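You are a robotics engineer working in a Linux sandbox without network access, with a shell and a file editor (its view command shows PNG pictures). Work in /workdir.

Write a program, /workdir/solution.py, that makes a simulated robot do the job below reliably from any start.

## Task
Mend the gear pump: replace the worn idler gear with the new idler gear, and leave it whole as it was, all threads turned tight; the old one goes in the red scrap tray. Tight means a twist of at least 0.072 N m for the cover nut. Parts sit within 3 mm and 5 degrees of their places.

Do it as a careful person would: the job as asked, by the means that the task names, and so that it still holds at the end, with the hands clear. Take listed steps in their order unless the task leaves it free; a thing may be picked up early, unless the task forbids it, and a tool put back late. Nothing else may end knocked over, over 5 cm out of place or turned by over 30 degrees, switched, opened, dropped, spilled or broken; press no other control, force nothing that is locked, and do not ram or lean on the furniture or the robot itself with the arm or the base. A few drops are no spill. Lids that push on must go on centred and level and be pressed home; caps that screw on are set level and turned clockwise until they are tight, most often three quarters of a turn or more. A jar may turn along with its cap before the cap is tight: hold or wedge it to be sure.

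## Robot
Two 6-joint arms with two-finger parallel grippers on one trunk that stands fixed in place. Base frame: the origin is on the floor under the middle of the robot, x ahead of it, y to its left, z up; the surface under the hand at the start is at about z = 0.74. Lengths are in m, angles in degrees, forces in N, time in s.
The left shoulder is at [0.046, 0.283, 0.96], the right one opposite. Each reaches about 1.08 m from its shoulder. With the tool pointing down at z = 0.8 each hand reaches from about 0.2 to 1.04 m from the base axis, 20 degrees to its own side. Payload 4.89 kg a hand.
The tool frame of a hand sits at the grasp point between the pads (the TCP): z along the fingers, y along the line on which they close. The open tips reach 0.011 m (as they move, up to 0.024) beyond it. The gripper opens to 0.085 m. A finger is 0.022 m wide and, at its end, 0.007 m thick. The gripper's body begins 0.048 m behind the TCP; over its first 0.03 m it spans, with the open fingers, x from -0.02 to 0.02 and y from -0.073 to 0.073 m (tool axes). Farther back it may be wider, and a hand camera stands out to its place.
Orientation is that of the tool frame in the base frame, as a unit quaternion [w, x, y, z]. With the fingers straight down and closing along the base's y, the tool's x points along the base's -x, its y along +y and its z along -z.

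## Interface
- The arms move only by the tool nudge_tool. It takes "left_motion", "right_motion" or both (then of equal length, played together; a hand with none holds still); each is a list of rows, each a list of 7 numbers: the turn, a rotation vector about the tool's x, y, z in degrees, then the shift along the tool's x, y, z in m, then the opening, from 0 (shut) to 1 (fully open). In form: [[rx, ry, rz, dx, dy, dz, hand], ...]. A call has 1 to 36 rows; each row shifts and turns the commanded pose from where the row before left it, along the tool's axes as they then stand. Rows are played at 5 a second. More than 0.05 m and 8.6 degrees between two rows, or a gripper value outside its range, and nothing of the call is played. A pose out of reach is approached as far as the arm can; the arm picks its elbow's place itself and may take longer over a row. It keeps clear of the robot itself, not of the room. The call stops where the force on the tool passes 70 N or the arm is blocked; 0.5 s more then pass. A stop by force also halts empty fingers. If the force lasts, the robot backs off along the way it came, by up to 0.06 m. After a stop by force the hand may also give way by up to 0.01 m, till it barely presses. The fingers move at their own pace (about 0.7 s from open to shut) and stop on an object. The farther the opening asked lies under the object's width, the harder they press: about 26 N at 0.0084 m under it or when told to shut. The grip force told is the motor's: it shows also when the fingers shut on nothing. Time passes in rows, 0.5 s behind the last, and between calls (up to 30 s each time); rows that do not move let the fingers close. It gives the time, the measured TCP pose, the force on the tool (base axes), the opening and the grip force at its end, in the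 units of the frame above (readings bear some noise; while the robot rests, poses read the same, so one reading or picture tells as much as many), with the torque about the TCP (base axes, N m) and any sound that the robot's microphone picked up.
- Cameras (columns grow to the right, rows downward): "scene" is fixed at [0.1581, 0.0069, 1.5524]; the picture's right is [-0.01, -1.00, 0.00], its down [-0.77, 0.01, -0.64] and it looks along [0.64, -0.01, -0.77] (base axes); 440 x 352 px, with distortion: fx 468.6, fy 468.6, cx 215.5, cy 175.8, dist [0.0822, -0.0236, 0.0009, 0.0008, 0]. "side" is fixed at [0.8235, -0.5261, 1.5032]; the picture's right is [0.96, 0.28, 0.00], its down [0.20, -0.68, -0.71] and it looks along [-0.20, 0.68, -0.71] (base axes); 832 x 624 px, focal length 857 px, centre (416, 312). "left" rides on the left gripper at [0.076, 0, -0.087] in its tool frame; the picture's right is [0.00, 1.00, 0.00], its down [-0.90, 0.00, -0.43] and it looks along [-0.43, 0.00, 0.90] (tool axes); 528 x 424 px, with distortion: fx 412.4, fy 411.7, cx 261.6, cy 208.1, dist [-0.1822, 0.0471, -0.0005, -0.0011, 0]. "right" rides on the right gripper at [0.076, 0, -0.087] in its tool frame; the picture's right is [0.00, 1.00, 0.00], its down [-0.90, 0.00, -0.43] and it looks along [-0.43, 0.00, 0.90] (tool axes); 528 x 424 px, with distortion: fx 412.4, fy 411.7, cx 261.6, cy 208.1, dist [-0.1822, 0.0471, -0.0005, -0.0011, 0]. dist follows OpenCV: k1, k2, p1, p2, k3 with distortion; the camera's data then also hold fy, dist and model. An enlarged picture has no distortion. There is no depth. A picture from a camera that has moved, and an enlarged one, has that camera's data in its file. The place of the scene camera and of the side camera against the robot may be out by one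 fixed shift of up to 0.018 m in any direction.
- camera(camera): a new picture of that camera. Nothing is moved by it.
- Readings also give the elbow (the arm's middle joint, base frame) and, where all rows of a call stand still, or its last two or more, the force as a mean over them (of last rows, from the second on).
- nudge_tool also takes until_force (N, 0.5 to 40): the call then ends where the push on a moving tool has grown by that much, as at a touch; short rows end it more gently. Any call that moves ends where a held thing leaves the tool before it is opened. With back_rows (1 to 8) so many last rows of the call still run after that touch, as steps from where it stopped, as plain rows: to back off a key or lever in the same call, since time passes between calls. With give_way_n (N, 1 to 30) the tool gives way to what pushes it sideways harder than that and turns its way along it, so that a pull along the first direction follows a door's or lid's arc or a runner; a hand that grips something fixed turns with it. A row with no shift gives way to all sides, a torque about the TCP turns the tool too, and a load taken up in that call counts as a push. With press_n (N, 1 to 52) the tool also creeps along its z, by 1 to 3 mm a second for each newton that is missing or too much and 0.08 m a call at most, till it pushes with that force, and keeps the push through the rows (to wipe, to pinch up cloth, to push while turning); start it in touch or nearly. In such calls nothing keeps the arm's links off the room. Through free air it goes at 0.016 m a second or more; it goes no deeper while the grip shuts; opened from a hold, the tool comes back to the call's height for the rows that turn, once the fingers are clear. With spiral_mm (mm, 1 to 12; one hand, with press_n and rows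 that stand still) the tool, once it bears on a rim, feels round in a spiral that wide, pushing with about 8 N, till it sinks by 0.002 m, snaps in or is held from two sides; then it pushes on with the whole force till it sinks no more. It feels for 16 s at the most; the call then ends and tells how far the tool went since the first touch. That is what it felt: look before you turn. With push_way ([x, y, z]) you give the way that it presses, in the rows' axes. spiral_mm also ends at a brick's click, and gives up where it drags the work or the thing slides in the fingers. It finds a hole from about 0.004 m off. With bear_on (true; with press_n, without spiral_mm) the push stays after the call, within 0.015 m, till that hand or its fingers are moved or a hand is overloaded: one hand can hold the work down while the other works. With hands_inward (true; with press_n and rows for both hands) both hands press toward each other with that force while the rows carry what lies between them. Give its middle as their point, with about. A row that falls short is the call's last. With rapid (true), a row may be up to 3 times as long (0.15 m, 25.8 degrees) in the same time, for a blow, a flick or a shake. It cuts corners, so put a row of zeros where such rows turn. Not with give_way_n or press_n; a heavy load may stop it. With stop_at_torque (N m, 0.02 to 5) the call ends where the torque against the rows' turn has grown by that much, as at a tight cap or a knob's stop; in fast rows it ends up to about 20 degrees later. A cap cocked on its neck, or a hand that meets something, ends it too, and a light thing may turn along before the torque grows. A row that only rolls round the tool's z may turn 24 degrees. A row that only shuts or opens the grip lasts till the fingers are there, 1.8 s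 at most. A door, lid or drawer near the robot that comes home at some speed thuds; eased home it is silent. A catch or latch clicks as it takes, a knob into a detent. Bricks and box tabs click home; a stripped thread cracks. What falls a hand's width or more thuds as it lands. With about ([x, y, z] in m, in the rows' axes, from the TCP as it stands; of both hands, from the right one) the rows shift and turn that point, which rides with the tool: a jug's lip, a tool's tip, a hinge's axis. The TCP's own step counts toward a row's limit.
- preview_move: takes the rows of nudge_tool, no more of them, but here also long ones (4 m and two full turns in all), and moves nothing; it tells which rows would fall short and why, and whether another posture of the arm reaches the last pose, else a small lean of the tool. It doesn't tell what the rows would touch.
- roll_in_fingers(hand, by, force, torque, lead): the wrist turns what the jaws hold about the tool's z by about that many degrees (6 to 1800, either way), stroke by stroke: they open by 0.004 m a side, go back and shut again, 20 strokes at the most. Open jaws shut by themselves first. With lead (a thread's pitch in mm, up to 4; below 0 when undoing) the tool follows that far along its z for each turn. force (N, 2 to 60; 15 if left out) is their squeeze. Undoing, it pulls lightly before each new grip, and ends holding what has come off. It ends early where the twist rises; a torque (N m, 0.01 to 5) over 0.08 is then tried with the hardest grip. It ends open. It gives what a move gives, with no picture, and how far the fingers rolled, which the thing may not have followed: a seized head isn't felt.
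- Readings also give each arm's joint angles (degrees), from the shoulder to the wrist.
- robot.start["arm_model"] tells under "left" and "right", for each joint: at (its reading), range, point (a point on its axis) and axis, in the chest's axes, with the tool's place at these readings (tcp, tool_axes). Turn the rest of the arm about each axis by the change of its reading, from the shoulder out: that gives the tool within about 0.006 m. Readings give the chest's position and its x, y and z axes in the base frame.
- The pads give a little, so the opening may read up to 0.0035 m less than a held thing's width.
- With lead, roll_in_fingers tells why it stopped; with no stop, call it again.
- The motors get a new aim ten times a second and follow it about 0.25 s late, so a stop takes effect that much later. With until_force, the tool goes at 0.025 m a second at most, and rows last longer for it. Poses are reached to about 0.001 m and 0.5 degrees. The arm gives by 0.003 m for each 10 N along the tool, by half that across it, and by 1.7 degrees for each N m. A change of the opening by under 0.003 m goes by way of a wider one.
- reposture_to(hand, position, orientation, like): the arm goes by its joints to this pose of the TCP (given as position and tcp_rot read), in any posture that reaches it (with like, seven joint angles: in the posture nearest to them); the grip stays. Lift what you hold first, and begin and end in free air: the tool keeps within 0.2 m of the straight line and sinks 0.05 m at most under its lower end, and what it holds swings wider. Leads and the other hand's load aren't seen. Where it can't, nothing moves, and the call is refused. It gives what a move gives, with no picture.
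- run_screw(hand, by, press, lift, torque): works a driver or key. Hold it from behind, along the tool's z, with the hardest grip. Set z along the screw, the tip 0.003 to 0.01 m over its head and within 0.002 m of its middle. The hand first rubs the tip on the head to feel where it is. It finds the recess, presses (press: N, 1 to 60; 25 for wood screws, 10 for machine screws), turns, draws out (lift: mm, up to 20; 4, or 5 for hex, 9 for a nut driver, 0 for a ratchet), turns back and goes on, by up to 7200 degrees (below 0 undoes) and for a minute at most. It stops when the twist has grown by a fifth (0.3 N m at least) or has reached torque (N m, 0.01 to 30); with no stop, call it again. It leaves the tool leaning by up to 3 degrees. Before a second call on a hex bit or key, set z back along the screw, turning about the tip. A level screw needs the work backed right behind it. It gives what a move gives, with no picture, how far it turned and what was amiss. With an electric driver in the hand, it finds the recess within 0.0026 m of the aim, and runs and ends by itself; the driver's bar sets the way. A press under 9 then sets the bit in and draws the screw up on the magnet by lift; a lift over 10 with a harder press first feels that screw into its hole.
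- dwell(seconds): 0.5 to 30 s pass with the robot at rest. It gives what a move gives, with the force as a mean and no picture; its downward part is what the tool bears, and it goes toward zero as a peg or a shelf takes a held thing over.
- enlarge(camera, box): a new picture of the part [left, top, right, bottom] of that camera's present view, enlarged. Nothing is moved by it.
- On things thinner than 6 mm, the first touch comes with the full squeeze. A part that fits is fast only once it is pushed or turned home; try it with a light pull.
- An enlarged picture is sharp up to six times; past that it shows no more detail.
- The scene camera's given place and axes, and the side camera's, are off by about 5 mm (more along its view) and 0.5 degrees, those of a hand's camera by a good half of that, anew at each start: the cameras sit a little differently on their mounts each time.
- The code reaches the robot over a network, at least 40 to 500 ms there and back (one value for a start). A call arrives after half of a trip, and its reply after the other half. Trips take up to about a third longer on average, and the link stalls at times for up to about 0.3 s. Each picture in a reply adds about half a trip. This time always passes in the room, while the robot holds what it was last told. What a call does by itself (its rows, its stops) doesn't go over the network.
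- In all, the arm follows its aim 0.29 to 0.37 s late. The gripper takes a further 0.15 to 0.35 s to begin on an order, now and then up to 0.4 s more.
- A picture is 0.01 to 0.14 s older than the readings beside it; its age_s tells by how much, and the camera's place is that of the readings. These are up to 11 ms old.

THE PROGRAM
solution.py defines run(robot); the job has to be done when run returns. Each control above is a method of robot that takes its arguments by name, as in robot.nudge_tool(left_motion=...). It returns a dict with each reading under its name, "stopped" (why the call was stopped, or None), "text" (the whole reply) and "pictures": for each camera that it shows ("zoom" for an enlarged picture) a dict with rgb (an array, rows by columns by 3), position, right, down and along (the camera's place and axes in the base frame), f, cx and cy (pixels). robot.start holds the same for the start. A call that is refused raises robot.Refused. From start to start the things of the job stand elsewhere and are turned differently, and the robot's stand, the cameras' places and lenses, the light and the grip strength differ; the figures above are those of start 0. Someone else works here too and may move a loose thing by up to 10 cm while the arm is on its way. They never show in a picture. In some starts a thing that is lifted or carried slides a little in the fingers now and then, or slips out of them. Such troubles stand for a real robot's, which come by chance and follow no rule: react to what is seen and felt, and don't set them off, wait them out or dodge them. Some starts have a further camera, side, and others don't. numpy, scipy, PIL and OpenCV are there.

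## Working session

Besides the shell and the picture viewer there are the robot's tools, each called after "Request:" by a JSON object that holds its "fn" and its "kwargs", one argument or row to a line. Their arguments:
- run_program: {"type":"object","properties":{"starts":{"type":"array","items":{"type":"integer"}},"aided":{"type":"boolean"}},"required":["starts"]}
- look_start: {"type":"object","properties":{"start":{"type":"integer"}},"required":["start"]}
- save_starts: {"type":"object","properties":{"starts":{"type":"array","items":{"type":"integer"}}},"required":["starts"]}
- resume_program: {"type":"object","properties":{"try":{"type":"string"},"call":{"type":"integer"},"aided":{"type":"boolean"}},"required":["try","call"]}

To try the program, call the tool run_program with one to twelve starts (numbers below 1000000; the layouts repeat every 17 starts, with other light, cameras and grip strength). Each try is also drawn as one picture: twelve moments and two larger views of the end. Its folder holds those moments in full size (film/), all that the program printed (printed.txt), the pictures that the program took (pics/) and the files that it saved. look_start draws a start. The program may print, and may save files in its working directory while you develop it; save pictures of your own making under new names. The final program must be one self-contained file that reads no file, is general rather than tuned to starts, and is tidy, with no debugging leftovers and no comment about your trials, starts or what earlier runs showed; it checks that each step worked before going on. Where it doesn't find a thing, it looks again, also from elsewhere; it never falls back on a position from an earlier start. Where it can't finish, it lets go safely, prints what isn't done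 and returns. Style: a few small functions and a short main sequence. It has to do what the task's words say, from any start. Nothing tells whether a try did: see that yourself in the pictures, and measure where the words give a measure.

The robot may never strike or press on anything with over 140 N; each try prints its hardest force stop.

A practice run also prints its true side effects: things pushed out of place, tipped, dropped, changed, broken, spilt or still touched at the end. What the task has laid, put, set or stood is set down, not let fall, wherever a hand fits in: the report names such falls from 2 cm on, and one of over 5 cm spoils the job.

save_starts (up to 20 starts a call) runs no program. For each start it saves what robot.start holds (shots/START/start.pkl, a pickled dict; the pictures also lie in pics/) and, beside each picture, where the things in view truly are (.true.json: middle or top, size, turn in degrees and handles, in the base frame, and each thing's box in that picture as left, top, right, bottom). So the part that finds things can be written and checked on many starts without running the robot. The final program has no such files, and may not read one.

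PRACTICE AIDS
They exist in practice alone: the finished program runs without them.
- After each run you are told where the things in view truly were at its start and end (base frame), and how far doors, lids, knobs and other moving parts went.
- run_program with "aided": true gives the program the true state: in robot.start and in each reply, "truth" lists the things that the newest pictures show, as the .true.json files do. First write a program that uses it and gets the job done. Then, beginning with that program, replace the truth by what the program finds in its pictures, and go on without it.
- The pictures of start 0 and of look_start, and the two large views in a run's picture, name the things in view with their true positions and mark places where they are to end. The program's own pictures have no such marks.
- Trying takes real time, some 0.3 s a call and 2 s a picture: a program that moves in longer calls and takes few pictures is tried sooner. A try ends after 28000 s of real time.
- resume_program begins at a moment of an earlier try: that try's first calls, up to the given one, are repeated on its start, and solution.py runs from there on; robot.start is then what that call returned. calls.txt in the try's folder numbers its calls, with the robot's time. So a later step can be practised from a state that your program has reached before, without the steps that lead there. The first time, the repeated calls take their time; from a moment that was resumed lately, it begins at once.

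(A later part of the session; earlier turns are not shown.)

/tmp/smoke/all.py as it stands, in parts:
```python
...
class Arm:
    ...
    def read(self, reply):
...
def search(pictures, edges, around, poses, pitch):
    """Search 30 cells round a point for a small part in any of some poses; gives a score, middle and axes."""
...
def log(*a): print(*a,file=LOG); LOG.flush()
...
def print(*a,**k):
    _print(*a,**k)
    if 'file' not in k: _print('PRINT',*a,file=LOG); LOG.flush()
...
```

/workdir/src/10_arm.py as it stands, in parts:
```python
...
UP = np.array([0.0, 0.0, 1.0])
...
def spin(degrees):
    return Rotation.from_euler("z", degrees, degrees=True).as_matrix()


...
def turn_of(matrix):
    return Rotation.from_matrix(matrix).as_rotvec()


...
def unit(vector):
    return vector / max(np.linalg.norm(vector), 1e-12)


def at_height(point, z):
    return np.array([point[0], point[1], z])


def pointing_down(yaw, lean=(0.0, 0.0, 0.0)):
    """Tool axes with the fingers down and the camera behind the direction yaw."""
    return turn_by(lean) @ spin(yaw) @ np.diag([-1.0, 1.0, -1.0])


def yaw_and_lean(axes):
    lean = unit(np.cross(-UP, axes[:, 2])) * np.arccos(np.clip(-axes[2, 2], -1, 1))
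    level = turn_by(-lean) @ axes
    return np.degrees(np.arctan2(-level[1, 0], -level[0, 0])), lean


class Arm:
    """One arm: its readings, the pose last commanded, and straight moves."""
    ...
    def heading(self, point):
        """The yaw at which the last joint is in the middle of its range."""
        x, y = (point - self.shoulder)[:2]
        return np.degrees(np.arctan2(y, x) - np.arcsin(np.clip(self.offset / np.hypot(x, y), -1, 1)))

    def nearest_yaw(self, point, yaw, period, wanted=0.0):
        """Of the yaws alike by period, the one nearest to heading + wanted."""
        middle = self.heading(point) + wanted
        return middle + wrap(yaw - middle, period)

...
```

Request:
{"fn": "run_program", "kwargs": {
  "starts": [42],
  "aided": true
}}

```text
start 42: the program ran to its end; ended at 17 s after 9 calls; force stops 0; side effects: none; picture: runs/018_start42/film.png
truly, at the start (base frame, m): new idler gear middle [0.822, -0.097, 0.79], turned -64.0 degrees; pump cover middle [0.765, 0.03, 0.827], turned -45.0 degrees; cover nut middle [0.716, 0.037, 0.836], turned -45.0 degrees; cover nut middle [0.758, 0.079, 0.836], turned -45.0 degrees; cover nut middle [0.772, -0.02, 0.836], turned -45.0 degrees; cover nut middle [0.815, 0.023, 0.836], turned -45.0 degrees; scrap top [0.606, 0.157, 0.744], turned -45.0 degrees; red scrap tray middle [0.606, 0.157, 0.755], turned -45.0 degrees; gear block middle [0.848, -0.151, 0.758], turned -64.0 degrees
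truly, at the end (base frame, m): new idler gear middle [0.822, -0.097, 0.79], turned -64.0 degrees; pump cover middle [0.765, 0.03, 0.827], turned -45.0 degrees; cover nut middle [0.716, 0.037, 0.836], turned -45.0 degrees; cover nut middle [0.758, 0.079, 0.836], turned -45.0 degrees; cover nut middle [0.772, -0.02, 0.836], turned -45.0 degrees; cover nut middle [0.815, 0.023, 0.836], turned -45.0 degrees; scrap top [0.606, 0.157, 0.744], turned -45.0 degrees; gear block middle [0.848, -0.151, 0.758], turned -64.0 degrees; red scrap tray middle [0.606, 0.157, 0.755], turned -45.0 degrees
r_force', 'left_joint angles', 'left_elbow', 'right_position', 'right_tcp_rot', 'right_wrist_force', 'right_ft_torque', 'right_gripper_width', 'right_finger_force', 'right_joint angles', 'right_elbow', 'right hand out of reach, approached as far as the arm can', "right joints allow a turn about the tool's z of", 'chest position', 'chest axes', 'truth', 'pictures']) None [ 0.9101 -0.1425  0.9505] (np.float64(-20.97877962085366), array([ 0.0032, -0.0047,  0.    ])) ['time_s: 3.7', 'left_joint angles: [7.4, -2.3, 0.0, 94.2, 91.9, 90.0, 7.5]', 'right_joint angles: [9.5, 71.9, 0.0, 3.3, 75.4, 90.0, 30.5]', 'right hand out of reach, approached as far as the arm can: row 4 (row 4: joint 3 at its end (1 is at the shoulder); short by 0.019 m and 3.0 degrees)', "right joints allow a turn about the tool's z of: [140.0, -200.0]"]
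STILL [ 0.9102 -0.1424  0.9511] (np.float64(-20.97877962085366), array([ 0.0032, -0.0047,  0.    ])) ['time_s: 5.0', 'left_joint angles: [7.5, -2.3, 0.0, 94.1, 91.8, 90.0, 7.5]', 'right_joint angles: [9.5, 71.9, 0.0, 3.3, 75.5, 90.0, 30.4]', "right joints allow a turn about the tool's z of: [140.0, -200.0]"]
BACK [ 0.6995 -0.2003  0.9997] (np.float64(-8.198042399337233e-20), array([-0.004, -0.002,  0.   ]))
PREVIEW dict_keys(['stopped', 'every row is in reach', 'truth']) every row is in reach
MOVE 15 dict_keys(['stopped', 'text', 'time_s', 'left_position', 'left_tcp_rot', 'left_wrist_force', 'left_mean force', 'left_ft_torque', 'left_gripper_width', 'left_finger_force', 'left_joint angles', 'left_elbow', 'right_position', 'right_tcp_rot', 'right_wrist_force', 'right_mean force', 'right_ft_torque', 'right_gripper_width', 'right_finger_force', 'right_joint angles', 'right_elbow', "right joints allow a turn about the tool's z of", 'chest position', 'chest axes', 'truth', 'pictures']) None [ 0.2018 -0.2977  0.95  ] (np.float64(-0.0), array([ 0.006, -0.   ,  0.   ])) ['time_s: 11.5', 'left_joint angles: [7.5, -2.3, 0.0, 94.1, 91.8, 90.0, 7.5]', 'right_joint angles: [-5.4, -58.3, 0.0, 147.0, 88.6, 89.7, -5.4]', "right joints allow a turn about the tool's z of: [40.0, -30.0]"]
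STILL [ 0.202  -0.2978  0.9502] (np.float64(-0.0), array([ 0.006, -0.   ,  0.   ])) ['time_s: 12.8', 'left_joint angles: [7.5, -2.3, 0.0, 94.1, 91.8, 90.0, 7.5]', 'right_joint angles: [-5.4, -58.3, 0.0, 147.0, 88.6, 89.7, -5.4]', "right joints allow a turn about the tool's z of: [40.0, -30.0]"]
BACK [ 0.6985 -0.1994  0.9975] (np.float64(-0.0), array([-0.004, -0.   ,  0.   ]))
```

```bash
cd /workdir && cut -c1-900 runs/018_start42/printed.txt | head -6
```

```text
right shoulder [ 0.0601 -0.42    0.9601] offset 0.13404751999999998 span 0.8169914454684741 hand 0.242 wrist 0.10007996802557441
left shoulder [0.0601 0.42   0.9601] offset -0.13412905 span 0.8169804865187679 hand 0.24200000000000021 wrist 0.10006123125366788
{'at': [2.27, 11.01, 0.0, 88.2, 99.22, 89.99, 2.26], 'range': [[-170.0, 170.0], [-95.0, 112.0], [0.0, 0.0], [2.0, 164.0], [-66.0, 273.0], [-170.0, 170.0], [-175.0, 175.0]], 'point': [[0.06, -0.42, 0.0], [0.0545, -0.2821, 0.0], [0.0545, -0.2821, 0.0], [0.1408, -0.4098, 0.4172], [0.5274, -0.3944, 0.3544], [0.5224, -0.2675, 0.3544], [0.6223, -0.2635, 0.2545]], 'axis': [[0.0, 0.0, 1.0], [-0.0397, 0.9992, 0.0], [0.0, 0.0, 0.0], [-0.0397, 0.9992, 0.0], [0.0397, -0.9992, 0.0], [-0.9992, -0.0397, -0.0001], [0.0001, 0.0002, -1.0]], 'slides': [False, False, False, False, False, False, False], 'tcp': [0.6224, -0.2635, 0.1124], 'tool_axes': [[-1.0, -0.0002, -0.0001], [-0.0002, 1.0, 0.0002], [0.0001, 0.0002, -1.0]]}
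PREVIEW dict_keys(['stopped', 'right hand would fall short', 'truth']) right hand would fall short: row 4, 5, 6, 7, 8, 9, 10, 11, 12, 13, 14 (row 4: joint 3 at its end (1 is at the shoulder); short by 0.018 m and 3.0 degrees; no clear posture reaches the last pose from here)
MOVE 14 dict_keys(['stopped', 'text', 'time_s', 'left_position', 'left_tcp_rot', 'left_wrist_force', 'left_ft_torque', 'left_gripper_width', 'left_finger_force', 'left_joint angles', 'left_elbow', 'right_position', 'right_tcp_rot', 'right_wrist_force', 'right_ft_torque', 'right_gripper_width', 'right_finger_force', 'right_joint angles', 'right_elbow', 'right hand out of reach, approached as far as the arm can', "right joints allow a turn about the tool's z of", 'chest position', 'chest axes', 'truth', 'pictures']) None [ 0.9101 -0.1425  0.9505] (np.float64(-20.97877962085366), array([ 0.0032, -0.0047,  0.    ])) ['time_s: 3.7', 'left_joint angles: [7.4, -2.3, 0.0, 94.2, 91.9, 90.0, 7.5]', 'right_joint angles: [9.5, 71.9, 0.0, 3.3, 75.4, 90.0, 30.5]', 'right hand out of reach, approached as far as the arm can: row 4 (row 4: joint 3 at its end (1 is at the shoulder); short by 0.019 m and 3
STILL [ 0.9102 -0.1424  0.9511] (np.float64(-20.97877962085366), array([ 0.0032, -0.0047,  0.    ])) ['time_s: 5.0', 'left_joint angles: [7.5, -2.3, 0.0, 94.1, 91.8, 90.0, 7.5]', 'right_joint angles: [9.5, 71.9, 0.0, 3.3, 75.5, 90.0, 30.4]', "right joints allow a turn about the tool's z of: [140.0, -200.0]"]
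```

```bash
cd /workdir && cat > w/e11.py <<'EOF'

import re
def run(robot):
    for side in ('left','right'):
        arm=Arm(robot,side); out=spin(20 if side=='left' else 50)[:,0]
        for lean in (0,-20,20,45,-45):
          for z in (0.77,0.885,0.95,1.03):
            if lean and z>0.9: continue
            res=[]
            for roll in (0,60,-60,110,-110,150,-150):
                arm.aim,arm.aim_axes=arm.position,arm.axes
                P=at_height(arm.shoulder+out*0.5,z); pose=lambda P: pointing_down(arm.heading(P)+roll,arm.lean(P,lean))
                A=pose(P); yaw,_=yaw_and_lean(arm.axes); dy=arm.heading(P)+roll-arm.nearest_yaw(arm.position,yaw,360)
                A1=pointing_down(arm.heading(P)+roll/2); A2=pointing_down(arm.heading(P)+roll)
                rows=[[*np.degrees(turn_of(arm.axes.T@A1)),*(arm.axes.T@(P-arm.position)),1],[*np.degrees(turn_of(A1.T@A2)),0,0,0,1],[*np.degrees(turn_of(A2.T@A)),0,0,0,1]]
                poses=[(P,A)]*3
                for k in range(33):
                    Q=P-out*0.01; B=pose(Q); rows.append([*np.degrees(turn_of(A.T@B)),*(A.T@(Q-P)),1]); P,A=Q,B; poses.append((P,A))
                t=robot.preview_move(**{side+'_motion':[[float(v) for v in r] for r in rows]})['text']
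                m=re.search(r'\(row (\d+): ([^;]*)',t)
                if m:
                    P,A=poses[int(m.group(1))-1]; wrist=P-A[:,2]*arm.hand_length; o=spin(arm.heading(wrist))[:,0]
                    way=wrist-unit(np.cross(A[:,2],np.cross(UP,o)))*arm.wrist_length-arm.shoulder
                    res.append(f"{roll}:r{np.linalg.norm((P-arm.shoulder)[:2]):.2f}/h{way@o:.2f}/d{np.hypot(way@o,way[2]):.2f} {m.group(2)[:12]}")
                else: res.append(f'{roll}:ok')
            print(side,lean,z,' | '.join(res),file=open('out.txt','a'))
    print(t)
EOF
cat src/10_arm.py w/e11.py > solution.py
```

```text
(no output)
```

Request:
{"fn": "run_program", "kwargs": {
  "starts": [39],
  "aided": true
}}

```text
start 39: the program ran to its end; ended at 13 s after 168 calls; force stops 0; side effects: none; picture: runs/019_start39/film.png
truly, at the start (base frame, m): new idler gear middle [0.743, 0.468, 0.79], turned 4.0 degrees; pump cover middle [0.57, 0.512, 0.827], turned 0.0 degrees; cover nut middle [0.53, 0.482, 0.836], turned 0.0 degrees; cover nut middle [0.53, 0.542, 0.836], turned 0.0 degrees; cover nut middle [0.61, 0.482, 0.836], turned 0.0 degrees; cover nut middle [0.61, 0.542, 0.836], turned 0.0 degrees; scrap top [0.368, 0.516, 0.744], turned -13.0 degrees; red scrap tray middle [0.368, 0.516, 0.755], turned -13.0 degrees; leaflet middle [0.657, 0.746, 0.873], turned 5.0 degrees
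truly, at the end (base frame, m): new idler gear middle [0.743, 0.468, 0.79], turned 4.0 degrees; pump cover middle [0.57, 0.512, 0.827], turned 0.0 degrees; cover nut middle [0.53, 0.482, 0.836], turned 0.0 degrees; cover nut middle [0.53, 0.542, 0.836], turned 0.0 degrees; cover nut middle [0.61, 0.482, 0.836], turned 0.0 degrees; cover nut middle [0.61, 0.542, 0.836], turned 0.0 degrees; scrap top [0.368, 0.516, 0.744], turned -13.0 degrees; red scrap tray middle [0.368, 0.516, 0.755], turned -13.0 degrees; leaflet middle [0.657, 0.746, 0.873], turned 5.0 degrees
every row is in reach
```

```bash
cd /workdir && cat runs/019_start39/out.txt
```

```text
left 0 0.77 0:r0.26/h0.12/d0.13 the arm woul | 60:r0.27/h0.13/d0.14 the arm woul | -60:r0.27/h0.13/d0.14 the arm woul | 110:r0.26/h0.12/d0.13 the arm woul | -110:r0.27/h0.13/d0.14 the arm woul | 150:r0.26/h0.12/d0.13 the arm woul | -150:r0.26/h0.12/d0.13 the arm woul
left 0 0.885 0:r0.22/h0.07/d0.18 the arm woul | 60:r0.19/h0.03/d0.17 the arm woul | -60:r0.20/h0.05/d0.17 the arm woul | 110:r0.20/h0.05/d0.17 the arm woul | -110:r0.20/h0.05/d0.17 the arm woul | 150:r0.19/h0.03/d0.17 the arm woul | -150:r0.19/h0.03/d0.17 the arm woul
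left 0 0.95 0:r0.19/h0.03/d0.23 the arm woul | 60:r0.19/h0.03/d0.23 the arm woul | -60:r0.19/h0.03/d0.23 the arm woul | 110:r0.20/h0.05/d0.24 the arm woul | -110:r0.20/h0.05/d0.24 the arm woul | 150:r0.19/h0.03/d0.23 the arm woul | -150:r0.19/h0.03/d0.23 the arm woul
left 0 1.03 0:r0.19/h0.03/d0.31 the arm woul | 60:r0.19/h0.03/d0.31 the arm woul | -60:r0.19/h0.03/d0.31 the arm woul | 110:r0.19/h0.03/d0.31 the arm woul | -110:r0.19/h0.03/d0.31 the arm woul | 150:r0.19/h0.03/d0.31 the arm woul | -150:r0.19/h0.03/d0.31 the arm woul
left -20 0.77 0:r0.19/h0.12/d0.14 the arm woul | 60:r0.19/h0.12/d0.14 the arm woul | -60:r0.19/h0.12/d0.14 the arm woul | 110:r0.19/h0.12/d0.14 the arm woul | -110:r0.19/h0.12/d0.14 the arm woul | 150:r0.19/h0.12/d0.14 the arm woul | -150:r0.19/h0.12/d0.14 the arm woul
left -20 0.885 0:r0.18/h0.11/d0.22 the arm woul | 60:r0.18/h0.11/d0.22 the arm woul | -60:r0.18/h0.11/d0.22 the arm woul | 110:r0.19/h0.12/d0.22 the arm woul | -110:r0.19/h0.12/d0.22 the arm woul | 150:ok | -150:ok
left 20 0.77 0:r0.35/h0.15/d0.15 the arm woul | 60:r0.35/h0.15/d0.15 the arm woul | -60:r0.35/h0.15/d0.15 the arm woul | 110:r0.35/h0.15/d0.15 the arm woul | -110:r0.35/h0.15/d0.15 the arm woul | 150:r0.35/h0.15/d0.15 the arm woul | -150:r0.35/h0.15/d0.15 the arm woul
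left 20 0.885 0:r0.30/h0.09/d0.15 the arm woul | 60:r0.30/h0.09/d0.15 the arm woul | -60:r0.30/h0.09/d0.15 the arm woul | 110:r0.30/h0.09/d0.15 the arm woul | -110:r0.30/h0.09/d0.15 the arm woul | 150:r0.30/h0.09/d0.15 the arm woul | -150:r0.30/h0.09/d0.15 the arm woul
left 45 0.77 0:r0.41/h0.15/d0.17 the arm woul | 60:r0.41/h0.15/d0.17 the arm woul | -60:r0.41/h0.15/d0.17 the arm woul | 110:r0.41/h0.15/d0.17 the arm woul | -110:r0.41/h0.15/d0.17 the arm woul | 150:r0.41/h0.15/d0.17 the arm woul | -150:r0.41/h0.15/d0.17 the arm woul
left 45 0.885 0:r0.40/h0.14/d0.14 the arm woul | 60:r0.40/h0.14/d0.14 the arm woul | -60:r0.40/h0.14/d0.14 the arm woul | 110:r0.40/h0.14/d0.14 the arm woul | -110:r0.40/h0.14/d0.14 the arm woul | 150:r0.40/h0.14/d0.14 the arm woul | -150:r0.40/h0.14/d0.14 the arm woul
left -45 0.77 0:r0.17/h0.21/d0.21 the arm woul | 60:ok | -60:ok | 110:ok | -110:ok | 150:ok | -150:ok
left -45 0.885 0:ok | 60:r0.17/h0.21/d0.26 the arm woul | -60:r0.17/h0.21/d0.26 the arm woul | 110:r0.17/h0.21/d0.26 the arm woul | -110:r0.17/h0.21/d0.26 the arm woul | 150:ok | -150:ok
right 0 0.77 0:r0.26/h0.12/d0.13 the arm woul | 60:r0.26/h0.12/d0.13 the arm woul | -60:r0.26/h0.12/d0.13 the arm woul | 110:r0.26/h0.12/d0.13 the arm woul | -110:r0.26/h0.12/d0.13 the arm woul | 150:r0.26/h0.12/d0.13 the arm woul | -150:r0.26/h0.12/d0.13 the arm woul
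right 0 0.885 0:r0.21/h0.06/d0.18 the arm woul | 60:r0.20/h0.05/d0.17 the arm woul | -60:r0.20/h0.05/d0.17 the arm woul | 110:r0.20/h0.05/d0.17 the arm woul | -110:r0.20/h0.05/d0.17 the arm woul | 150:r0.19/h0.03/d0.17 the arm woul | -150:r0.19/h0.03/d0.17 the arm woul
right 0 0.95 0:r0.18/h0.02/d0.23 the arm woul | 60:r0.19/h0.03/d0.23 the arm woul | -60:r0.19/h0.03/d0.23 the arm woul | 110:r0.20/h0.05/d0.24 the arm woul | -110:r0.20/h0.05/d0.24 the arm woul | 150:r0.17/h0.00/d0.23 the arm woul | -150:r0.17/h0.00/d0.23 the arm woul
right 0 1.03 0:ok | 60:ok | -60:ok | 110:r0.17/h0.00/d0.31 the arm woul | -110:r0.17/h0.00/d0.31 the arm woul | 150:ok | -150:ok
right -20 0.77 0:r0.19/h0.12/d0.14 the arm woul | 60:r0.24/h0.19/d0.20 the arm woul | -60:r0.22/h0.16/d0.18 the arm woul | 110:r0.23/h0.18/d0.19 the arm woul | -110:r0.24/h0.19/d0.20 the arm woul | 150:r0.20/h0.14/d0.15 the arm woul | -150:r0.22/h0.16/d0.18 the arm woul
right -20 0.885 0:r0.18/h0.11/d0.22 the arm woul | 60:r0.18/h0.11/d0.22 the arm woul | -60:r0.18/h0.11/d0.22 the arm woul | 110:r0.19/h0.12/d0.22 the arm woul | -110:r0.19/h0.12/d0.22 the arm woul | 150:ok | -150:ok
right 20 0.77 0:r0.35/h0.15/d0.15 the arm woul | 60:r0.35/h0.15/d0.15 the arm woul | -60:r0.35/h0.15/d0.15 the arm woul | 110:r0.35/h0.15/d0.15 the arm woul | -110:r0.35/h0.15/d0.15 the arm woul | 150:r0.35/h0.15/d0.15 the arm woul | -150:r0.35/h0.15/d0.15 the arm woul
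right 20 0.885 0:r0.30/h0.09/d0.15 the arm woul | 60:r0.30/h0.09/d0.15 the arm woul | -60:r0.30/h0.09/d0.15 the arm woul | 110:r0.30/h0.09/d0.15 the arm woul | -110:r0.30/h0.09/d0.15 the arm woul | 150:r0.30/h0.09/d0.15 the arm woul | -150:r0.30/h0.09/d0.15 the arm woul
right 45 0.77 0:r0.41/h0.15/d0.17 the arm woul | 60:r0.41/h0.15/d0.17 the arm woul | -60:r0.41/h0.15/d0.17 the arm woul | 110:r0.41/h0.15/d0.17 the arm woul | -110:r0.41/h0.15/d0.17 the arm woul | 150:r0.41/h0.15/d0.17 the arm woul | -150:r0.41/h0.15/d0.17 the arm woul
right 45 0.885 0:r0.40/h0.13/d0.14 the arm woul | 60:r0.40/h0.13/d0.14 the arm woul | -60:r0.40/h0.13/d0.14 the arm woul | 110:r0.40/h0.13/d0.14 the arm woul | -110:r0.40/h0.13/d0.14 the arm woul | 150:r0.40/h0.13/d0.14 the arm woul | -150:r0.40/h0.13/d0.14 the arm woul
right -45 0.77 0:r0.19/h0.24/d0.24 the arm woul | 60:r0.22/h0.27/d0.28 the arm woul | -60:r0.21/h0.26/d0.27 the arm woul | 110:r0.22/h0.27/d0.28 the arm woul | -110:r0.22/h0.27/d0.28 the arm woul | 150:r0.19/h0.24/d0.24 the arm woul | -150:r0.21/h0.26/d0.27 the arm woul
right -45 0.885 0:ok | 60:r0.17/h0.21/d0.26 the arm woul | -60:r0.17/h0.21/d0.26 the arm woul | 110:r0.17/h0.21/d0.26 the arm woul | -110:r0.17/h0.21/d0.26 the arm woul | 150:ok | -150:ok
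```

```bash
cd /workdir && cat > w/summ.py <<'EOF'
import sys,glob,re
for d in sorted(glob.glob(f'runs/{sys.argv[1]}_start*')):
    L=open(d+'/log.txt').read().split('\n'); out=[]; step=''
    for i,l in enumerate(L):
        if l.startswith('>>'): step=l[3:]
        if '= inserted' in l:
            j=i
            while '= bore' not in L[j]: j-=1
            out.append(f"{step.split()[-1][:3]}:{float(L[j].split()[-1]):.0f}"+(f">{float(l.split()[-1]):.0f}({i-j-1})" if i-j>1 else ''))
        if l.startswith('>> tighten'):
            j=i+1; T=[]
            while j<len(L) and not L[j].startswith('>>') and 'let_go' not in L[j]:
                m=re.search(r'w=([\d.]+).* T=([-\d.]+)',L[j])
                if m: T.append((float(m.group(1)),float(m.group(2))))
                j+=1
            out.append(f"[{len(T)-2} {T[-1][1]} dw{T[-1][0]-T[1][0]:.1f}]")
    print(d[5:],' '.join(out))
    for l in L:
        if l.startswith(('!!!','PRINT')) and 'mended' not in l: print('     ',l[:170])
EOF
python3 w/summ.py 017; grep -h '= examined' runs/017_*/log.txt | cut -c1-150 | awk '{print}' | sort | uniq | head -40;  grep -h '= gears' runs/017_*/log.txt | cut -c1-170
```

```text
017_start34 gea:-1 cov:-1 4:-1 [4 0.18 dw10.5] 3:0 [5 0.23 dw0.0] 2:-0 [4 0.2 dw13.3] 1:-0 [4 0.19 dw0.0]
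017_start35 gea:0 cov:-1 4:0 [4 0.2 dw10.0] 3:0 [5 0.27 dw0.1] 2:0 [4 0.2 dw10.4] 1:0 [5 0.26 dw0.4]
      PRINT screw_on, nut 4: the fingers did not shut on it
017_start36 gea:25>-1(1) cov:-1 4:-0 [5 0.18 dw0.6] 3:-0 [5 0.22 dw0.3] 2:2 [8 0.2 dw1.1] 1:-0 [5 0.19 dw0.1]
017_start37 gea:-0 cov:-0 4:0 [4 0.21 dw0.3] 3:-0 [4 0.21 dw-0.3] 2:-0 [5 0.2 dw0.2] 1:-1 [6 0.25 dw-0.1]
017_start38 gea:26>0(1) cov:0 4:0 [5 0.19 dw11.0] 3:1 [4 0.19 dw0.0] 2:2 [4 0.21 dw12.6] 1:0 [3 0.21 dw0.0]
017_start39 gea:25>7(1) cov:-1 4:-0 [5 0.21 dw3.8] 3:-0 [4 0.2 dw12.5] 2:-0 [7 0.27 dw11.6] 1:-0 [5 0.2 dw8.0]
      PRINT scrap, the worn gear: the arm was stopped in row 11 (left hand): the force on the tool passed its limit at 70 N (the readings are from after the stop); the commande
017_start40 gea:1 cov:13>0(1) 4:0 [4 0.19 dw-0.2] 3:0 [4 0.2 dw0.6] 2:0 [3 0.21 dw-0.4] 1:0 [3 0.19 dw0.0]
      PRINT put_in, the cover: the fingers did not shut on it
017_start41 gea:-0 cov:5 4:-0 [5 0.2 dw10.8] 3:0 [3 0.19 dw-0.1] 2:0 [5 0.24 dw0.3] 1:0 [4 0.24 dw0.1]
017_start42 gea:10>-0(1) cov:-0 4:-0 [3 0.18 dw7.9] 3:0 [4 0.17 dw-0.1] 2:0 [3 0.18 dw10.5] 1:-0 [4 0.19 dw0.2]
      PRINT screw_on, nut 3: the fingers did not shut on it
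      PRINT screw_on, nut 3: a place was out of reach
      PRINT screw_on, nut 3: a place was out of reach
      PRINT screw_on, nut 3: a place was out of reach
017_start43 gea:-1 cov:-2 4:-1 [4 0.2 dw0.0] 3:-1 [4 0.22 dw0.2] 2:-1 [4 0.22 dw0.2] 1:-1 [4 0.19 dw-0.3]
      PRINT scrap, the worn gear: the arm was stopped in row 11 (left hand): the force on the tool passed its limit at 70 N (the readings are from after the stop); the commande
017_start44 gea:-0 cov:9>-0(1) 4:0 [5 0.19 dw11.1] 3:0 [6 0.2 dw0.4] 2:1 [6 0.21 dw13.1] 1:0 [4 0.2 dw-0.5]
017_start45 gea:1 cov:-0 4:0 [4 0.18 dw6.8] 3:0 [3 0.21 dw0.0] 2:0 [4 0.21 dw13.0] 1:0 [4 0.21 dw10.0]
      !!! 397.9 ['stopped in row 2 (left hand): the held thing left the tool']
      PRINT take_off, the cover: it slipped out of the fingers
  = examined False mine [ 817.5 -231.7  743.2] tilt 0 yaw 135 | pump cover est-true [-39.5  86.3  -5.8] yaw -44.0 tilt 0
  = examined False mine [721.2 138.  750.1] tilt 0 yaw 16 | cover nut est-true [  0.2 -57.    0.1] yaw -75.0 tilt 0
  = examined False mine [868.5 -57.9 750.2] tilt 0 yaw 16 | cover nut est-true [-61.5  42.1   0.2] yaw 104.0 tilt 0
  = examined True mine [ 633.3 -265.6  789.6] tilt 0 yaw 1 | new idler gear est-true [ 0.3  0.4 -0.4] yaw -35.0 tilt 0
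  = examined True mine [ 684.6 -270.5  789.3] tilt 0 yaw 30 | new idler gear est-true [-0.4 -0.5 -0.7] yaw -42.0 tilt 0
  = examined True mine [ 705.1 -223.3  749.2] tilt 0 yaw 16 | cover nut est-true [ 0.1 -0.3 -0.8] yaw 165.0 tilt 0
  = examined True mine [ 710.3 -144.8  744. ] tilt 0 yaw 135 | pump cover est-true [ 0.3  0.2 -5. ] yaw -45.0 tilt 0
  = examined True mine [ 722.5 -185.2  749.3] tilt 0 yaw 16 | cover nut est-true [-0.5 -0.2 -0.7] yaw -135.0 tilt 0
  = examined True mine [ 732.1 -175.5  749. ] tilt 0 yaw 16 | cover nut est-true [ 0.1 -0.5 -1. ] yaw -135.0 tilt 0
  = examined True mine [ 743.  -165.7  749. ] tilt 0 yaw 16 | cover nut est-true [-0.  -0.7 -1. ] yaw -135.0 tilt 0
  = examined True mine [ 759.2 -149.9  749.2] tilt 0 yaw 20 | cover nut est-true [ 0.2  0.1 -0.8] yaw -135.0 tilt 0
  = examined True mine [ 762.9 -145.8  749.5] tilt 0 yaw 16 | cover nut est-true [-0.1 -0.8 -0.5] yaw -135.0 tilt 0
  = examined True mine [ 769.6 -139.4  748.6] tilt 0 yaw 12 | cover nut est-true [ 0.6 -0.4 -1.4] yaw -135.0 tilt 0
  = examined True mine [ 781.1 -119.   749.3] tilt 0 yaw 16 | cover nut est-true [ 0.1  0.  -0.7] yaw 165.0 tilt 0
  = examined True mine [ 782.7 -124.5  748.3] tilt 0 yaw 20 | cover nut est-true [-0.3 -0.5 -1.7] yaw -135.0 tilt 0
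  = examined True mine [ 798.4 -193.7  749.5] tilt 0 yaw 16 | cover nut est-true [ 0.4 -0.7 -0.5] yaw -135.0 tilt 0
  = examined True mine [ 803.1 -106.3  749.4] tilt 0 yaw 12 | cover nut est-true [ 0.1 -0.3 -0.6] yaw -135.0 tilt 0
  = examined True mine [ 810.5 -227.1  743.6] tilt 0 yaw 135 | pump cover est-true [-0.5 -0.1 -5.4] yaw -45.0 tilt 0
  = examined True mine [ 817.5 -231.7  743.2] tilt 0 yaw 135 | pump cover est-true [-0.5  0.3 -5.8] yaw -45.0 tilt 0
  = examined True mine [ 818.4 -225.4  743. ] tilt 0 yaw 135 | pump cover est-true [ 0.4 -0.4 -6. ] yaw -45.0 tilt 0
  = examined True mine [ 826.2 -158.7  749.5] tilt 0 yaw 12 | cover nut est-true [ 0.2 -0.7 -0.5] yaw -135.0 tilt 0
  = examined True mine [ 837.8 -201.3  744.2] tilt 0 yaw 135 | pump cover est-true [-0.2 -0.3 -4.8] yaw -45.0 tilt 0
  = examined True mine [ 857.3 -318.1  743.3] tilt 0 yaw 136 | pump cover est-true [ 0.3 -0.1 -5.7] yaw -44.0 tilt 0
  = examined True mine [ 866.9 -124.8  788.6] tilt 0 yaw 21 | new idler gear est-true [-0.1 -0.8 -1.4] yaw -51.0 tilt 0
  = examined True mine [ 879.3 -241.   744.2] tilt 0 yaw 135 | pump cover est-true [ 0.3  0.  -4.8] yaw -45.0 tilt 0
  = examined True mine [ 930.1 -100.1  749.3] tilt 0 yaw 12 | cover nut est-true [ 0.1 -0.1 -0.7] yaw 104.0 tilt 0
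  = examined True mine [ 930.1 -100.5  749.3] tilt 0 yaw 16 | cover nut est-true [ 0.1 -0.5 -0.7] yaw 104.0 tilt 0
  = examined True mine [ 930.1 -100.5  749.5] tilt 0 yaw 12 | cover nut est-true [ 0.1 -0.5 -0.5] yaw 104.0 tilt 0
  = examined True mine [ 930.1 -100.5  749.5] tilt 0 yaw 16 | cover nut est-true [ 0.1 -0.5 -0.5] yaw 104.0 tilt 0
  = examined True mine [ 936.1 -285.5  744. ] tilt 0 yaw 135 | pump cover est-true [ 0.1 -0.5 -5. ] yaw -45.0 tilt 0
  = examined True mine [451.8 318.6 750.7] tilt 0 yaw 0 | cover nut est-true [-0.2 -0.4  0.7] yaw -150.0 tilt 0
  = examined True mine [457.  480.1 750.3] tilt 0 yaw 0 | cover nut est-true [0.  0.1 0.3] yaw 90.0 tilt 0
  = examined True mine [465.7 499.6 749.1] tilt 0 yaw 0 | cover nut est-true [ 0.7 -0.4 -0.9] yaw -90.0 tilt 0
  = examined True mine [466.3 540.7 749. ] tilt 0 yaw 0 | cover nut est-true [ 0.3 -0.3 -1. ] yaw 90.0 tilt 0
  = examined True mine [484.4 477.4 749.5] tilt 0 yaw 0 | cover nut est-true [ 0.4 -0.6 -0.5] yaw -150.0 tilt 0
  = examined True mine [504.7 595.1 749. ] tilt 0 yaw 0 | cover nut est-true [-0.3  0.1 -1. ] yaw -90.0 tilt 0
  = examined True mine [512.5 479.6 749.1] tilt 0 yaw 0 | cover nut est-true [-0.5 -0.4 -0.9] yaw 90.0 tilt 0
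  = examined True mine [516.9 -51.5 749. ] tilt 0 yaw 16 | cover nut est-true [-0.1  0.5 -1. ] yaw 45.0 tilt 0
  = examined True mine [517.5 471.6 750.6] tilt 0 yaw 0 | cover nut est-true [-0.5 -0.4  0.6] yaw 150.0 tilt 0
  = examined True mine [547.9 473.2 749.7] tilt 0 yaw 0 | cover nut est-true [-0.1 -0.8 -0.3] yaw -150.0 tilt 0
  = gears [705.4 -51.9 778.3] 26 -98.19071110913704 mine [833.4 -88.9 790.3] tilt 0 yaw -98 | new idler gear est-true [-0.6  0.1  0.3] yaw -29.0 tilt 0
  = gears [740.7 -16.7 778. ] 26 -97.90810637948445 mine [836.8 -71.8 790. ] tilt 0 yaw -98 | new idler gear est-true [-0.2 -0.8 -0. ] yaw -43.0 tilt 0
  = gears [635.6 361.7 778.1] 0 17.89880030532863 mine [643.1 509.7 790.1] tilt 0 yaw 18 | new idler gear est-true [ 0.1 -1.3  0.1] yaw -10.0 tilt 0
  = gears [585.5 412.  777.9] 0 17.918336515562025 mine [715.  523.  789.9] tilt 0 yaw 18 | new idler gear est-true [ 0.  -1.  -0.1] yaw -25.0 tilt 0
  = gears [705.4 -51.9 777.4] 28 -99.8425961778662 mine [ 866.4 -124.9  789.4] tilt 0 yaw -100 | new idler gear est-true [-0.6 -0.9 -0.6] yaw -51.0 tilt 0
  = gears [585.6 511.9 778.3] 0 18.03547624489203 mine [743.1 466.8 790.3] tilt 0 yaw 18 | new idler gear est-true [ 0.1 -1.2  0.3] yaw 4.0 tilt 0
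  = gears [ 634.7 -122.7  777.6] 26 -98.02195539543428 mine [ 632.7 -265.8  789.6] tilt 0 yaw -98 | new idler gear est-true [-0.3  0.2 -0.4] yaw -35.0 tilt 0
  = gears [670.  -87.5 777.8] 28 -99.97283027816331 mine [ 684.  -271.5  789.8] tilt 0 yaw -100 | new idler gear est-true [-1.  -1.5 -0.2] yaw -42.0 tilt 0
  = gears [776.1  18.7 777.9] 26 -98.00819078045895 mine [821.1 -97.3 789.9] tilt 0 yaw -98 | new idler gear est-true [-0.9 -0.3 -0.1] yaw -64.0 tilt 0
  = gears [585.6 361.8 779. ] 0 18.079077631765582 mine [726.1 496.8 791. ] tilt 0 yaw 18 | new idler gear est-true [ 0.1 -1.2  1. ] yaw -25.0 tilt 0
  = gears [705.4 -52.2 777.5] 26 -97.8683671965112 mine [921.5 -76.2 789.5] tilt 0 yaw -98 | new idler gear est-true [-0.5 -0.2 -0.5] yaw -72.0 tilt 0
  = gears [635.7 512.  777.5] 0 18.042851554743073 mine [766.2 464.  789.5] tilt 0 yaw 18 | new idler gear est-true [ 0.2 -0.  -0.5] yaw 23.0 tilt 0
```

```bash
cd /workdir && awk '/>> screw_on nut 4/,/>> screw_on nut 3/' runs/017_start39/log.txt | cut -c1-190 | sed "s/\['stops so far[^]]*\]//"; echo; awk '/>> put_in the new/,/>> put_in the cover/' runs/017_start39/log.txt | tail -14 | cut -c1-190| sed "s/\['stops so far[^]]*\]//"; awk '/>> put_in the cover/,/>> screw_on/' runs/017_start41/log.txt | tail -12 | cut -c1-190
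```

```text
>> screw_on nut 4
  > examine nut 4 [466.3 540.7 750.4]
      #240 t=551.2 n=3 p=[570.7 511.7 887.6] yaw=0.2 lean=[0.1 0.1] w=34.3 g=0.0 F=[-0.1, -0.15, 0.48] T=0.03  
      #241 t=554.3 n=8 p=[438.3 553.6 882.3] yaw=-25.3 lean=[0.3 0.2] w=84.4 g=0.1 F=[0.01, 0.08, 0.05] T=0.02  
      #242 picture 21
      #243 t=556.9 n=9 p=[470.  508.4 885.5] yaw=94.9 lean=[ 0. -0.] w=84.4 g=0.0 F=[-0.14, 0.27, 0.05] T=0.01  
      #244 picture 22
  = examined True mine [466.3 540.7 749. ] tilt 0 yaw 0 | cover nut est-true [ 0.3 -0.3 -1. ] yaw 90.0 tilt 0
  > take nut 4 [466.3 540.7 739. ] <-0 0> 0.013
      #245 t=561.3 n=8 p=[465.8 538.7 885.1] yaw=0.1 lean=[ 0.  -0.1] w=22.1 g=0.1 F=[0.17, 0.5, 0.14] T=0.0  
      #246 t=563.0 n=5 p=[463.6 542.7 796.8] yaw=0.1 lean=[ 0.  -0.1] w=22.1 g=0.0 F=[0.22, 0.41, -0.4] T=0.01  
      #247 t=564.3 n=3 p=[466.3 540.8 797.3] yaw=0.1 lean=[ 0.  -0.1] w=22.1 g=0.0 F=[-0.23, -0.5, 0.0] T=0.0  
      #248 t=567.7 n=16 p=[468.4 538.2 764.2] yaw=0.1 lean=[ 0. -0.] w=22.1 g=0.0 F=[0.0, -0.2, 0.2] T=-0.04 {'until_force': 3} 
      #249 t=569.0 n=3 p=[466.1 540.8 766. ] yaw=0.1 lean=[ 0.  -0.1] w=22.1 g=0.1 F=[-0.08, -0.23, -0.06] T=0.03  
  > hold nut 4 <-0 0> 0.013
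      #250 t=570.3 n=1 p=[466.  540.7 766. ] yaw=-0.3 lean=[ 0. -0.] w=12.9 g=28.3 F=[-0.17, 0.01, 0.67] T=0.0  
  = held [-0.3  0.  15.6]
      #251 t=571.6 n=3 p=[464.8 540.9 775.3] yaw=-0.3 lean=[ 0. -0.] w=12.9 g=27.9 F=[-0.2, 0.2, 0.2] T=0.01 {'until_force': 16} 
  > insert nut 4 [530.1 541.8 833.2] 180.5533
  > carry nut 4 [530.1 541.8 843.2] <-179 0>
      #252 t=573.3 n=5 p=[466.6 542.  881.5] yaw=-0.3 lean=[ 0. -0.] w=12.9 g=28.3 F=[-0.3, -0.37, 0.17] T=0.01  
      #253 t=576.4 n=12 p=[531.5 542.4 883.1] yaw=-179.5 lean=[-0.2  0.3] w=12.9 g=27.8 F=[-0.33, 0.01, -0.32] T=0.05  
  > lower [530.1 541.8 843.2] <-179 0> 0.015 inf
      #254 t=577.7 n=3 p=[530.3 542.5 873.7] yaw=-179.7 lean=[ 0.1 -0.1] w=12.9 g=28.1 F=[0.31, 0.09, -0.34] T=0.0  
      #255 t=579.0 n=3 p=[530.3 542.5 873.7] yaw=-179.7 lean=[ 0.1 -0.1] w=12.9 g=27.8 F=[-0.12, 0.26, -0.51] T=0.01  
      #256 t=580.3 n=3 p=[529.8 542.1 874. ] yaw=-179.3 lean=[-0.1  0.3] w=12.9 g=28.2 F=[0.09, -0.09, 0.09] T=0.0  
      #257 t=581.6 n=3 p=[529.8 542.1 872.7] yaw=-179.3 lean=[-0.1  0.3] w=12.9 g=28.1 F=[-0.02, -0.13, -0.37] T=0.01  
      #258 t=584.6 n=17 p=[530.1 541.9 858.6] yaw=-179.3 lean=[-0.1  0.3] w=12.9 g=27.7 F=[-0.3, 0.0, -0.3] T=0.01 {'until_force': 6} 
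  = bore at -0.2
  = inserted -0.2
      #259 t=586.1 n=4 p=[530.  541.9 858.5] yaw=-179.2 lean=[ 0.  -0.1] w=12.9 g=27.8 F=[-3.12, 2.32, 4.83] T=-0.02  
      #260 t=589.4 n=13 p=[530.1 541.5 857.6] yaw=-119.7 lean=[ 0.2 -0. ] w=12.9 g=28.3 F=[1.9, 2.1, 4.1] T=0.0 {'stop_at_torque': 0.11} 
      #261 t=590.9 n=5 p=[530.1 541.5 857.6] yaw=-119.5 lean=[ 0.2 -0. ] w=12.9 g=27.9 F=[0.5, 0.4, -0.5] T=0.0 {'until_force': 6} 
      #262 t=595.4 n=17 p=[529.7 541.8 859.2] yaw=-179.4 lean=[-0.1  0.2] w=22.3 g=0.1 F=[0.26, -0.22, 0.01] T=0.01  
  > hold nut 4 <-179 0> 0.013 0.007
      #263 t=597.6 n=1 p=[529.7 541.9 859.3] yaw=-179.4 lean=[-0.   0.2] w=12.8 g=28.2 F=[-0.04, 0.07, -0.14] T=-0.01  
  = held [ 0.5  0.  17.2]
      #264 t=600.9 n=13 p=[529.7 541.5 858.2] yaw=-119.6 lean=[-0.2  0.1] w=12.8 g=27.9 F=[0.7, 0.7, 0.2] T=0.02 {'stop_at_torque': 0.11} 
      #265 t=605.4 n=17 p=[529.9 541.3 857.6] yaw=-179.7 lean=[ 0.1 -0.1] w=22.2 g=0.0 F=[-0.01, 0.28, 0.07] T=-0.01  
  > hold nut 4 <-179 0> 0.013 0.007
      #266 t=607.3 n=1 p=[529.8 541.9 857.6] yaw=-179.7 lean=[ 0.1 -0.1] w=13.0 g=27.9 F=[-0.09, 0.92, 0.0] T=0.01  
  = held [ 0.3  0.  16.5]
      #267 t=610.6 n=13 p=[529.9 541.7 856.7] yaw=-119.7 lean=[-0.1 -0.1] w=13.0 g=27.8 F=[2.2, 1.7, -0.3] T=0.02 {'stop_at_torque': 0.11} 
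      #268 t=615.1 n=17 p=[530.2 541.2 858.2] yaw=-179.7 lean=[0.1 0. ] w=22.5 g=0.1 F=[-0.17, -0.07, 0.37] T=0.02  
  > hold nut 4 <-179 0> 0.013 0.007
      #269 t=617.2 n=1 p=[530. 542. 858.] yaw=-179.7 lean=[ 0.  -0.2] w=13.0 g=27.7 F=[-0.17, 0.83, -0.09] T=-0.01  
  = held [ 0.  0. 18.]
      #270 t=620.5 n=13 p=[530.1 541.7 857. ] yaw=-119.6 lean=[-0.1  0.1] w=13.0 g=28.1 F=[0.2, -0.3, -0.1] T=0.04 {'stop_at_torque': 0.11} 
      #271 t=625.2 n=17 p=[529.9 542.5 858.3] yaw=-179.8 lean=[ 0.  -0.3] w=22.3 g=0.0 F=[-0.08, 0.14, -0.2] T=0.0  
  > hold nut 4 <-179 0> 0.013 0.007
      #272 t=627.2 n=1 p=[529.9 542.  858.3] yaw=-179.8 lean=[-0.1 -0.3] w=13.1 g=28.4 F=[-0.14, -0.64, 0.09] T=-0.03  
  = held [ 0.1  0.  19.3]
      #273 t=630.5 n=13 p=[529.9 541.8 857.4] yaw=-119.8 lean=[-0.3  0.1] w=13.1 g=28.2 F=[-1.3, -4.4, 3.6] T=-0.02 {'stop_at_torque': 0.11} 
      #274 t=635.6 n=17 p=[530.2 540.7 858.3] yaw=-179.4 lean=[-0.   0.1] w=22.3 g=0.0 F=[0.17, -0.03, -0.25] T=0.02  
  > hold nut 4 <-179 0> 0.013 0.007
      #275 t=637.8 n=1 p=[530.  541.9 858.4] yaw=-179.3 lean=[0.2 0.1] w=12.6 g=27.7 F=[-0.68, 1.99, 0.11] T=0.0  
  = held [ 0.1  0.  20.4]
      #276 t=646.5 n=36 p=[530.1 542.  857.5] yaw=-119.2 lean=[-0.1 -0.1] w=12.6 g=28.1 F=[0.4, 0.0, -2.2] T=-0.03 {'stop_at_torque': 0.11} 
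      #277 t=651.9 n=17 p=[530.7 542.1 860.2] yaw=-179.4 lean=[-0.   0.1] w=21.8 g=0.1 F=[-0.07, -0.07, -0.09] T=-0.01  
  > hold nut 4 <-179 0> 0.013 0.007
      #278 t=653.4 n=1 p=[530.7 541.7 860.2] yaw=-179.4 lean=[-0.   0.1] w=12.6 g=17.0 F=[-0.03, -1.3, -0.11] T=0.01  
  = held [-0.6 -0.  23.3]
      #279 t=655.6 n=36 p=[530.2 541.9 860.1] yaw=129.1 lean=[-0.3 -0. ] w=13.4 g=17.3 F=[-1.3, 0.3, -0.5] T=-0.1 {'stop_at_torque': 0.11} ['stops so far: 1, the hardest at 70 N', 'stopped i
>> tighten nut 4
      #280 t=658.5 n=9 p=[530.2 541.5 859.1] yaw=9.5 lean=[ 0.1 -0.2] w=22.7 g=0.1 F=[0.05, 0.09, -0.23] T=0.0  
  > hold nut 4 <9 0> 0.013 0
      #281 t=660.0 n=1 p=[530.2 541.8 859.1] yaw=9.5 lean=[ 0.2 -0.2] w=13.1 g=28.1 F=[-0.26, 0.98, 0.36] T=-0.04  
  = held [ 0.2 -0.  22.8]
      #282 t=660.9 n=1 p=[530.3 541.8 859.1] yaw=7.6 lean=[ 0.4 -0.1] w=12.8 g=27.8 F=[-2.0, 2.7, 2.7] T=0.08  
      #283 t=661.8 n=1 p=[530.5 541.9 859.1] yaw=5.7 lean=[0.1 0. ] w=13.3 g=27.4 F=[-2.4, 3.1, 3.9] T=0.1  
      #284 t=662.7 n=1 p=[530.5 541.9 859.1] yaw=4.0 lean=[0.1 0. ] w=13.3 g=27.0 F=[-0.6, -0.4, -0.1] T=0.17  
      #285 t=663.6 n=1 p=[530.5 541.9 859.1] yaw=2.1 lean=[0.1 0. ] w=13.3 g=27.7 F=[-1.5, -1.0, 3.3] T=0.17  
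      #286 t=664.5 n=1 p=[530.5 541.9 859.1] yaw=-0.0 lean=[ 0. -0.] w=13.3 g=27.8 F=[0.6, 0.2, 3.4] T=0.21  
  > let_go nut 4
      #287 t=665.8 n=1 p=[530.4 541.8 858.5] yaw=-0.6 lean=[ 0. -0.] w=24.2 g=0.0 F=[-0.07, -0.14, 1.16] T=-0.01  
>> screw_on nut 3

      #210 t=492.2 n=7 p=[583.4 509.9 922.3] yaw=-18.0 lean=[-2.  -5.7] w=11.7 g=27.5 F=[-0.8, 0.43, -1.77] T=0.0  
  > lower [585.6 511.9 804.3] <-18 6> 0.05 inf
      #211 t=493.5 n=3 p=[582.8 512.9 891.4] yaw=-18.0 lean=[-2.  -5.7] w=11.7 g=28.2 F=[0.01, 0.03, -2.08] T=0.02  
      #212 t=494.8 n=3 p=[582.9 512.8 891.9] yaw=-18.1 lean=[-1.7 -5.3] w=11.7 g=27.3 F=[-0.02, 0.21, -1.96] T=-0.02  
      #213 t=496.1 n=3 p=[584.5 512.5 892.1] yaw=-18.1 lean=[-1.7 -5.3] w=11.7 g=28.0 F=[0.21, -0.11, -1.73] T=0.01  
      #214 t=497.4 n=3 p=[583.3 512.8 892.7] yaw=-18.1 lean=[-1.6 -5.4] w=11.7 g=28.1 F=[-0.38, 0.05, -1.43] T=-0.03  
      #215 t=501.8 n=36 p=[583.6 512.5 868.3] yaw=-18.1 lean=[-1.7 -5.3] w=11.7 g=27.5 F=[0.4, -0.6, 0.3] T=-0.02 {'until_force': 6} 
  = bore at 25.3
      #216 t=507.2 n=24 p=[583.5 512.5 849.6] yaw=-17.8 lean=[-1.9 -5.5] w=11.7 g=27.5 F=[0.0, 0.1, -1.3] T=0.02 {'press_n': 5, 'give_way_n': 2} 
  = inserted 6.7
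  > let_go the new gear
      #217 t=508.6 n=1 p=[583.5 512.5 849.6] yaw=-17.8 lean=[-1.9 -5.5] w=22.5 g=0.0 F=[0.02, 0.26, -0.79] T=0.03  
      #218 t=510.7 n=8 p=[583.7 512.6 842. ] yaw=-17.8 lean=[-2.  -5.4] w=22.5 g=0.0 F=[-0.7, 0.5, 1.2] T=0.0 {'until_force': 6} 
>> put_in the cover
      #215 t=539.8 n=5 p=[ 807.4 -225.7  888. ] yaw=-45.2 lean=[ 0. -0.] w=22.9 g=22.0 F=[-0.32, 0.13, -4.69] T=0.02  
      #216 t=542.2 n=8 p=[661.4 -80.1 890.4] yaw=-44.7 lean=[-0.3 -0. ] w=22.9 g=21.7 F=[-0.36, 0.37, -4.92] T=0.0  
  > lower [659.  -76.5 821.8] <-45 0> 0.03 inf
      #217 t=543.7 n=3 p=[661.7 -78.1 879.6] yaw=-44.7 lean=[-0.3 -0. ] w=22.9 g=21.8 F=[0.3, 0.16, -4.87] T=-0.01  
      #218 t=545.2 n=3 p=[660.6 -77.5 879.8] yaw=-45.0 lean=[0.  0.1] w=22.9 g=21.7 F=[-0.27, 0.08, -4.67] T=0.03  
      #219 t=549.6 n=27 p=[660.3 -76.7 855.7] yaw=-45.0 lean=[0.  0.1] w=22.9 g=22.1 F=[-0.6, -0.2, -2.3] T=-0.07 {'until_force': 6} 
  = bore at 5.4
  = inserted 5.4
  > let_go the cover
      #220 t=551.1 n=1 p=[660.3 -76.6 855.8] yaw=-45.0 lean=[0.  0.1] w=33.8 g=0.1 F=[-0.38, -0.07, -0.69] T=0.0  
      #221 t=553.4 n=8 p=[659.2 -77.  849.1] yaw=-45.0 lean=[0.  0.1] w=33.8 g=0.0 F=[-0.5, 0.2, 1.4] T=-0.02 {'until_force': 6} 
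>> screw_on nut 4
```

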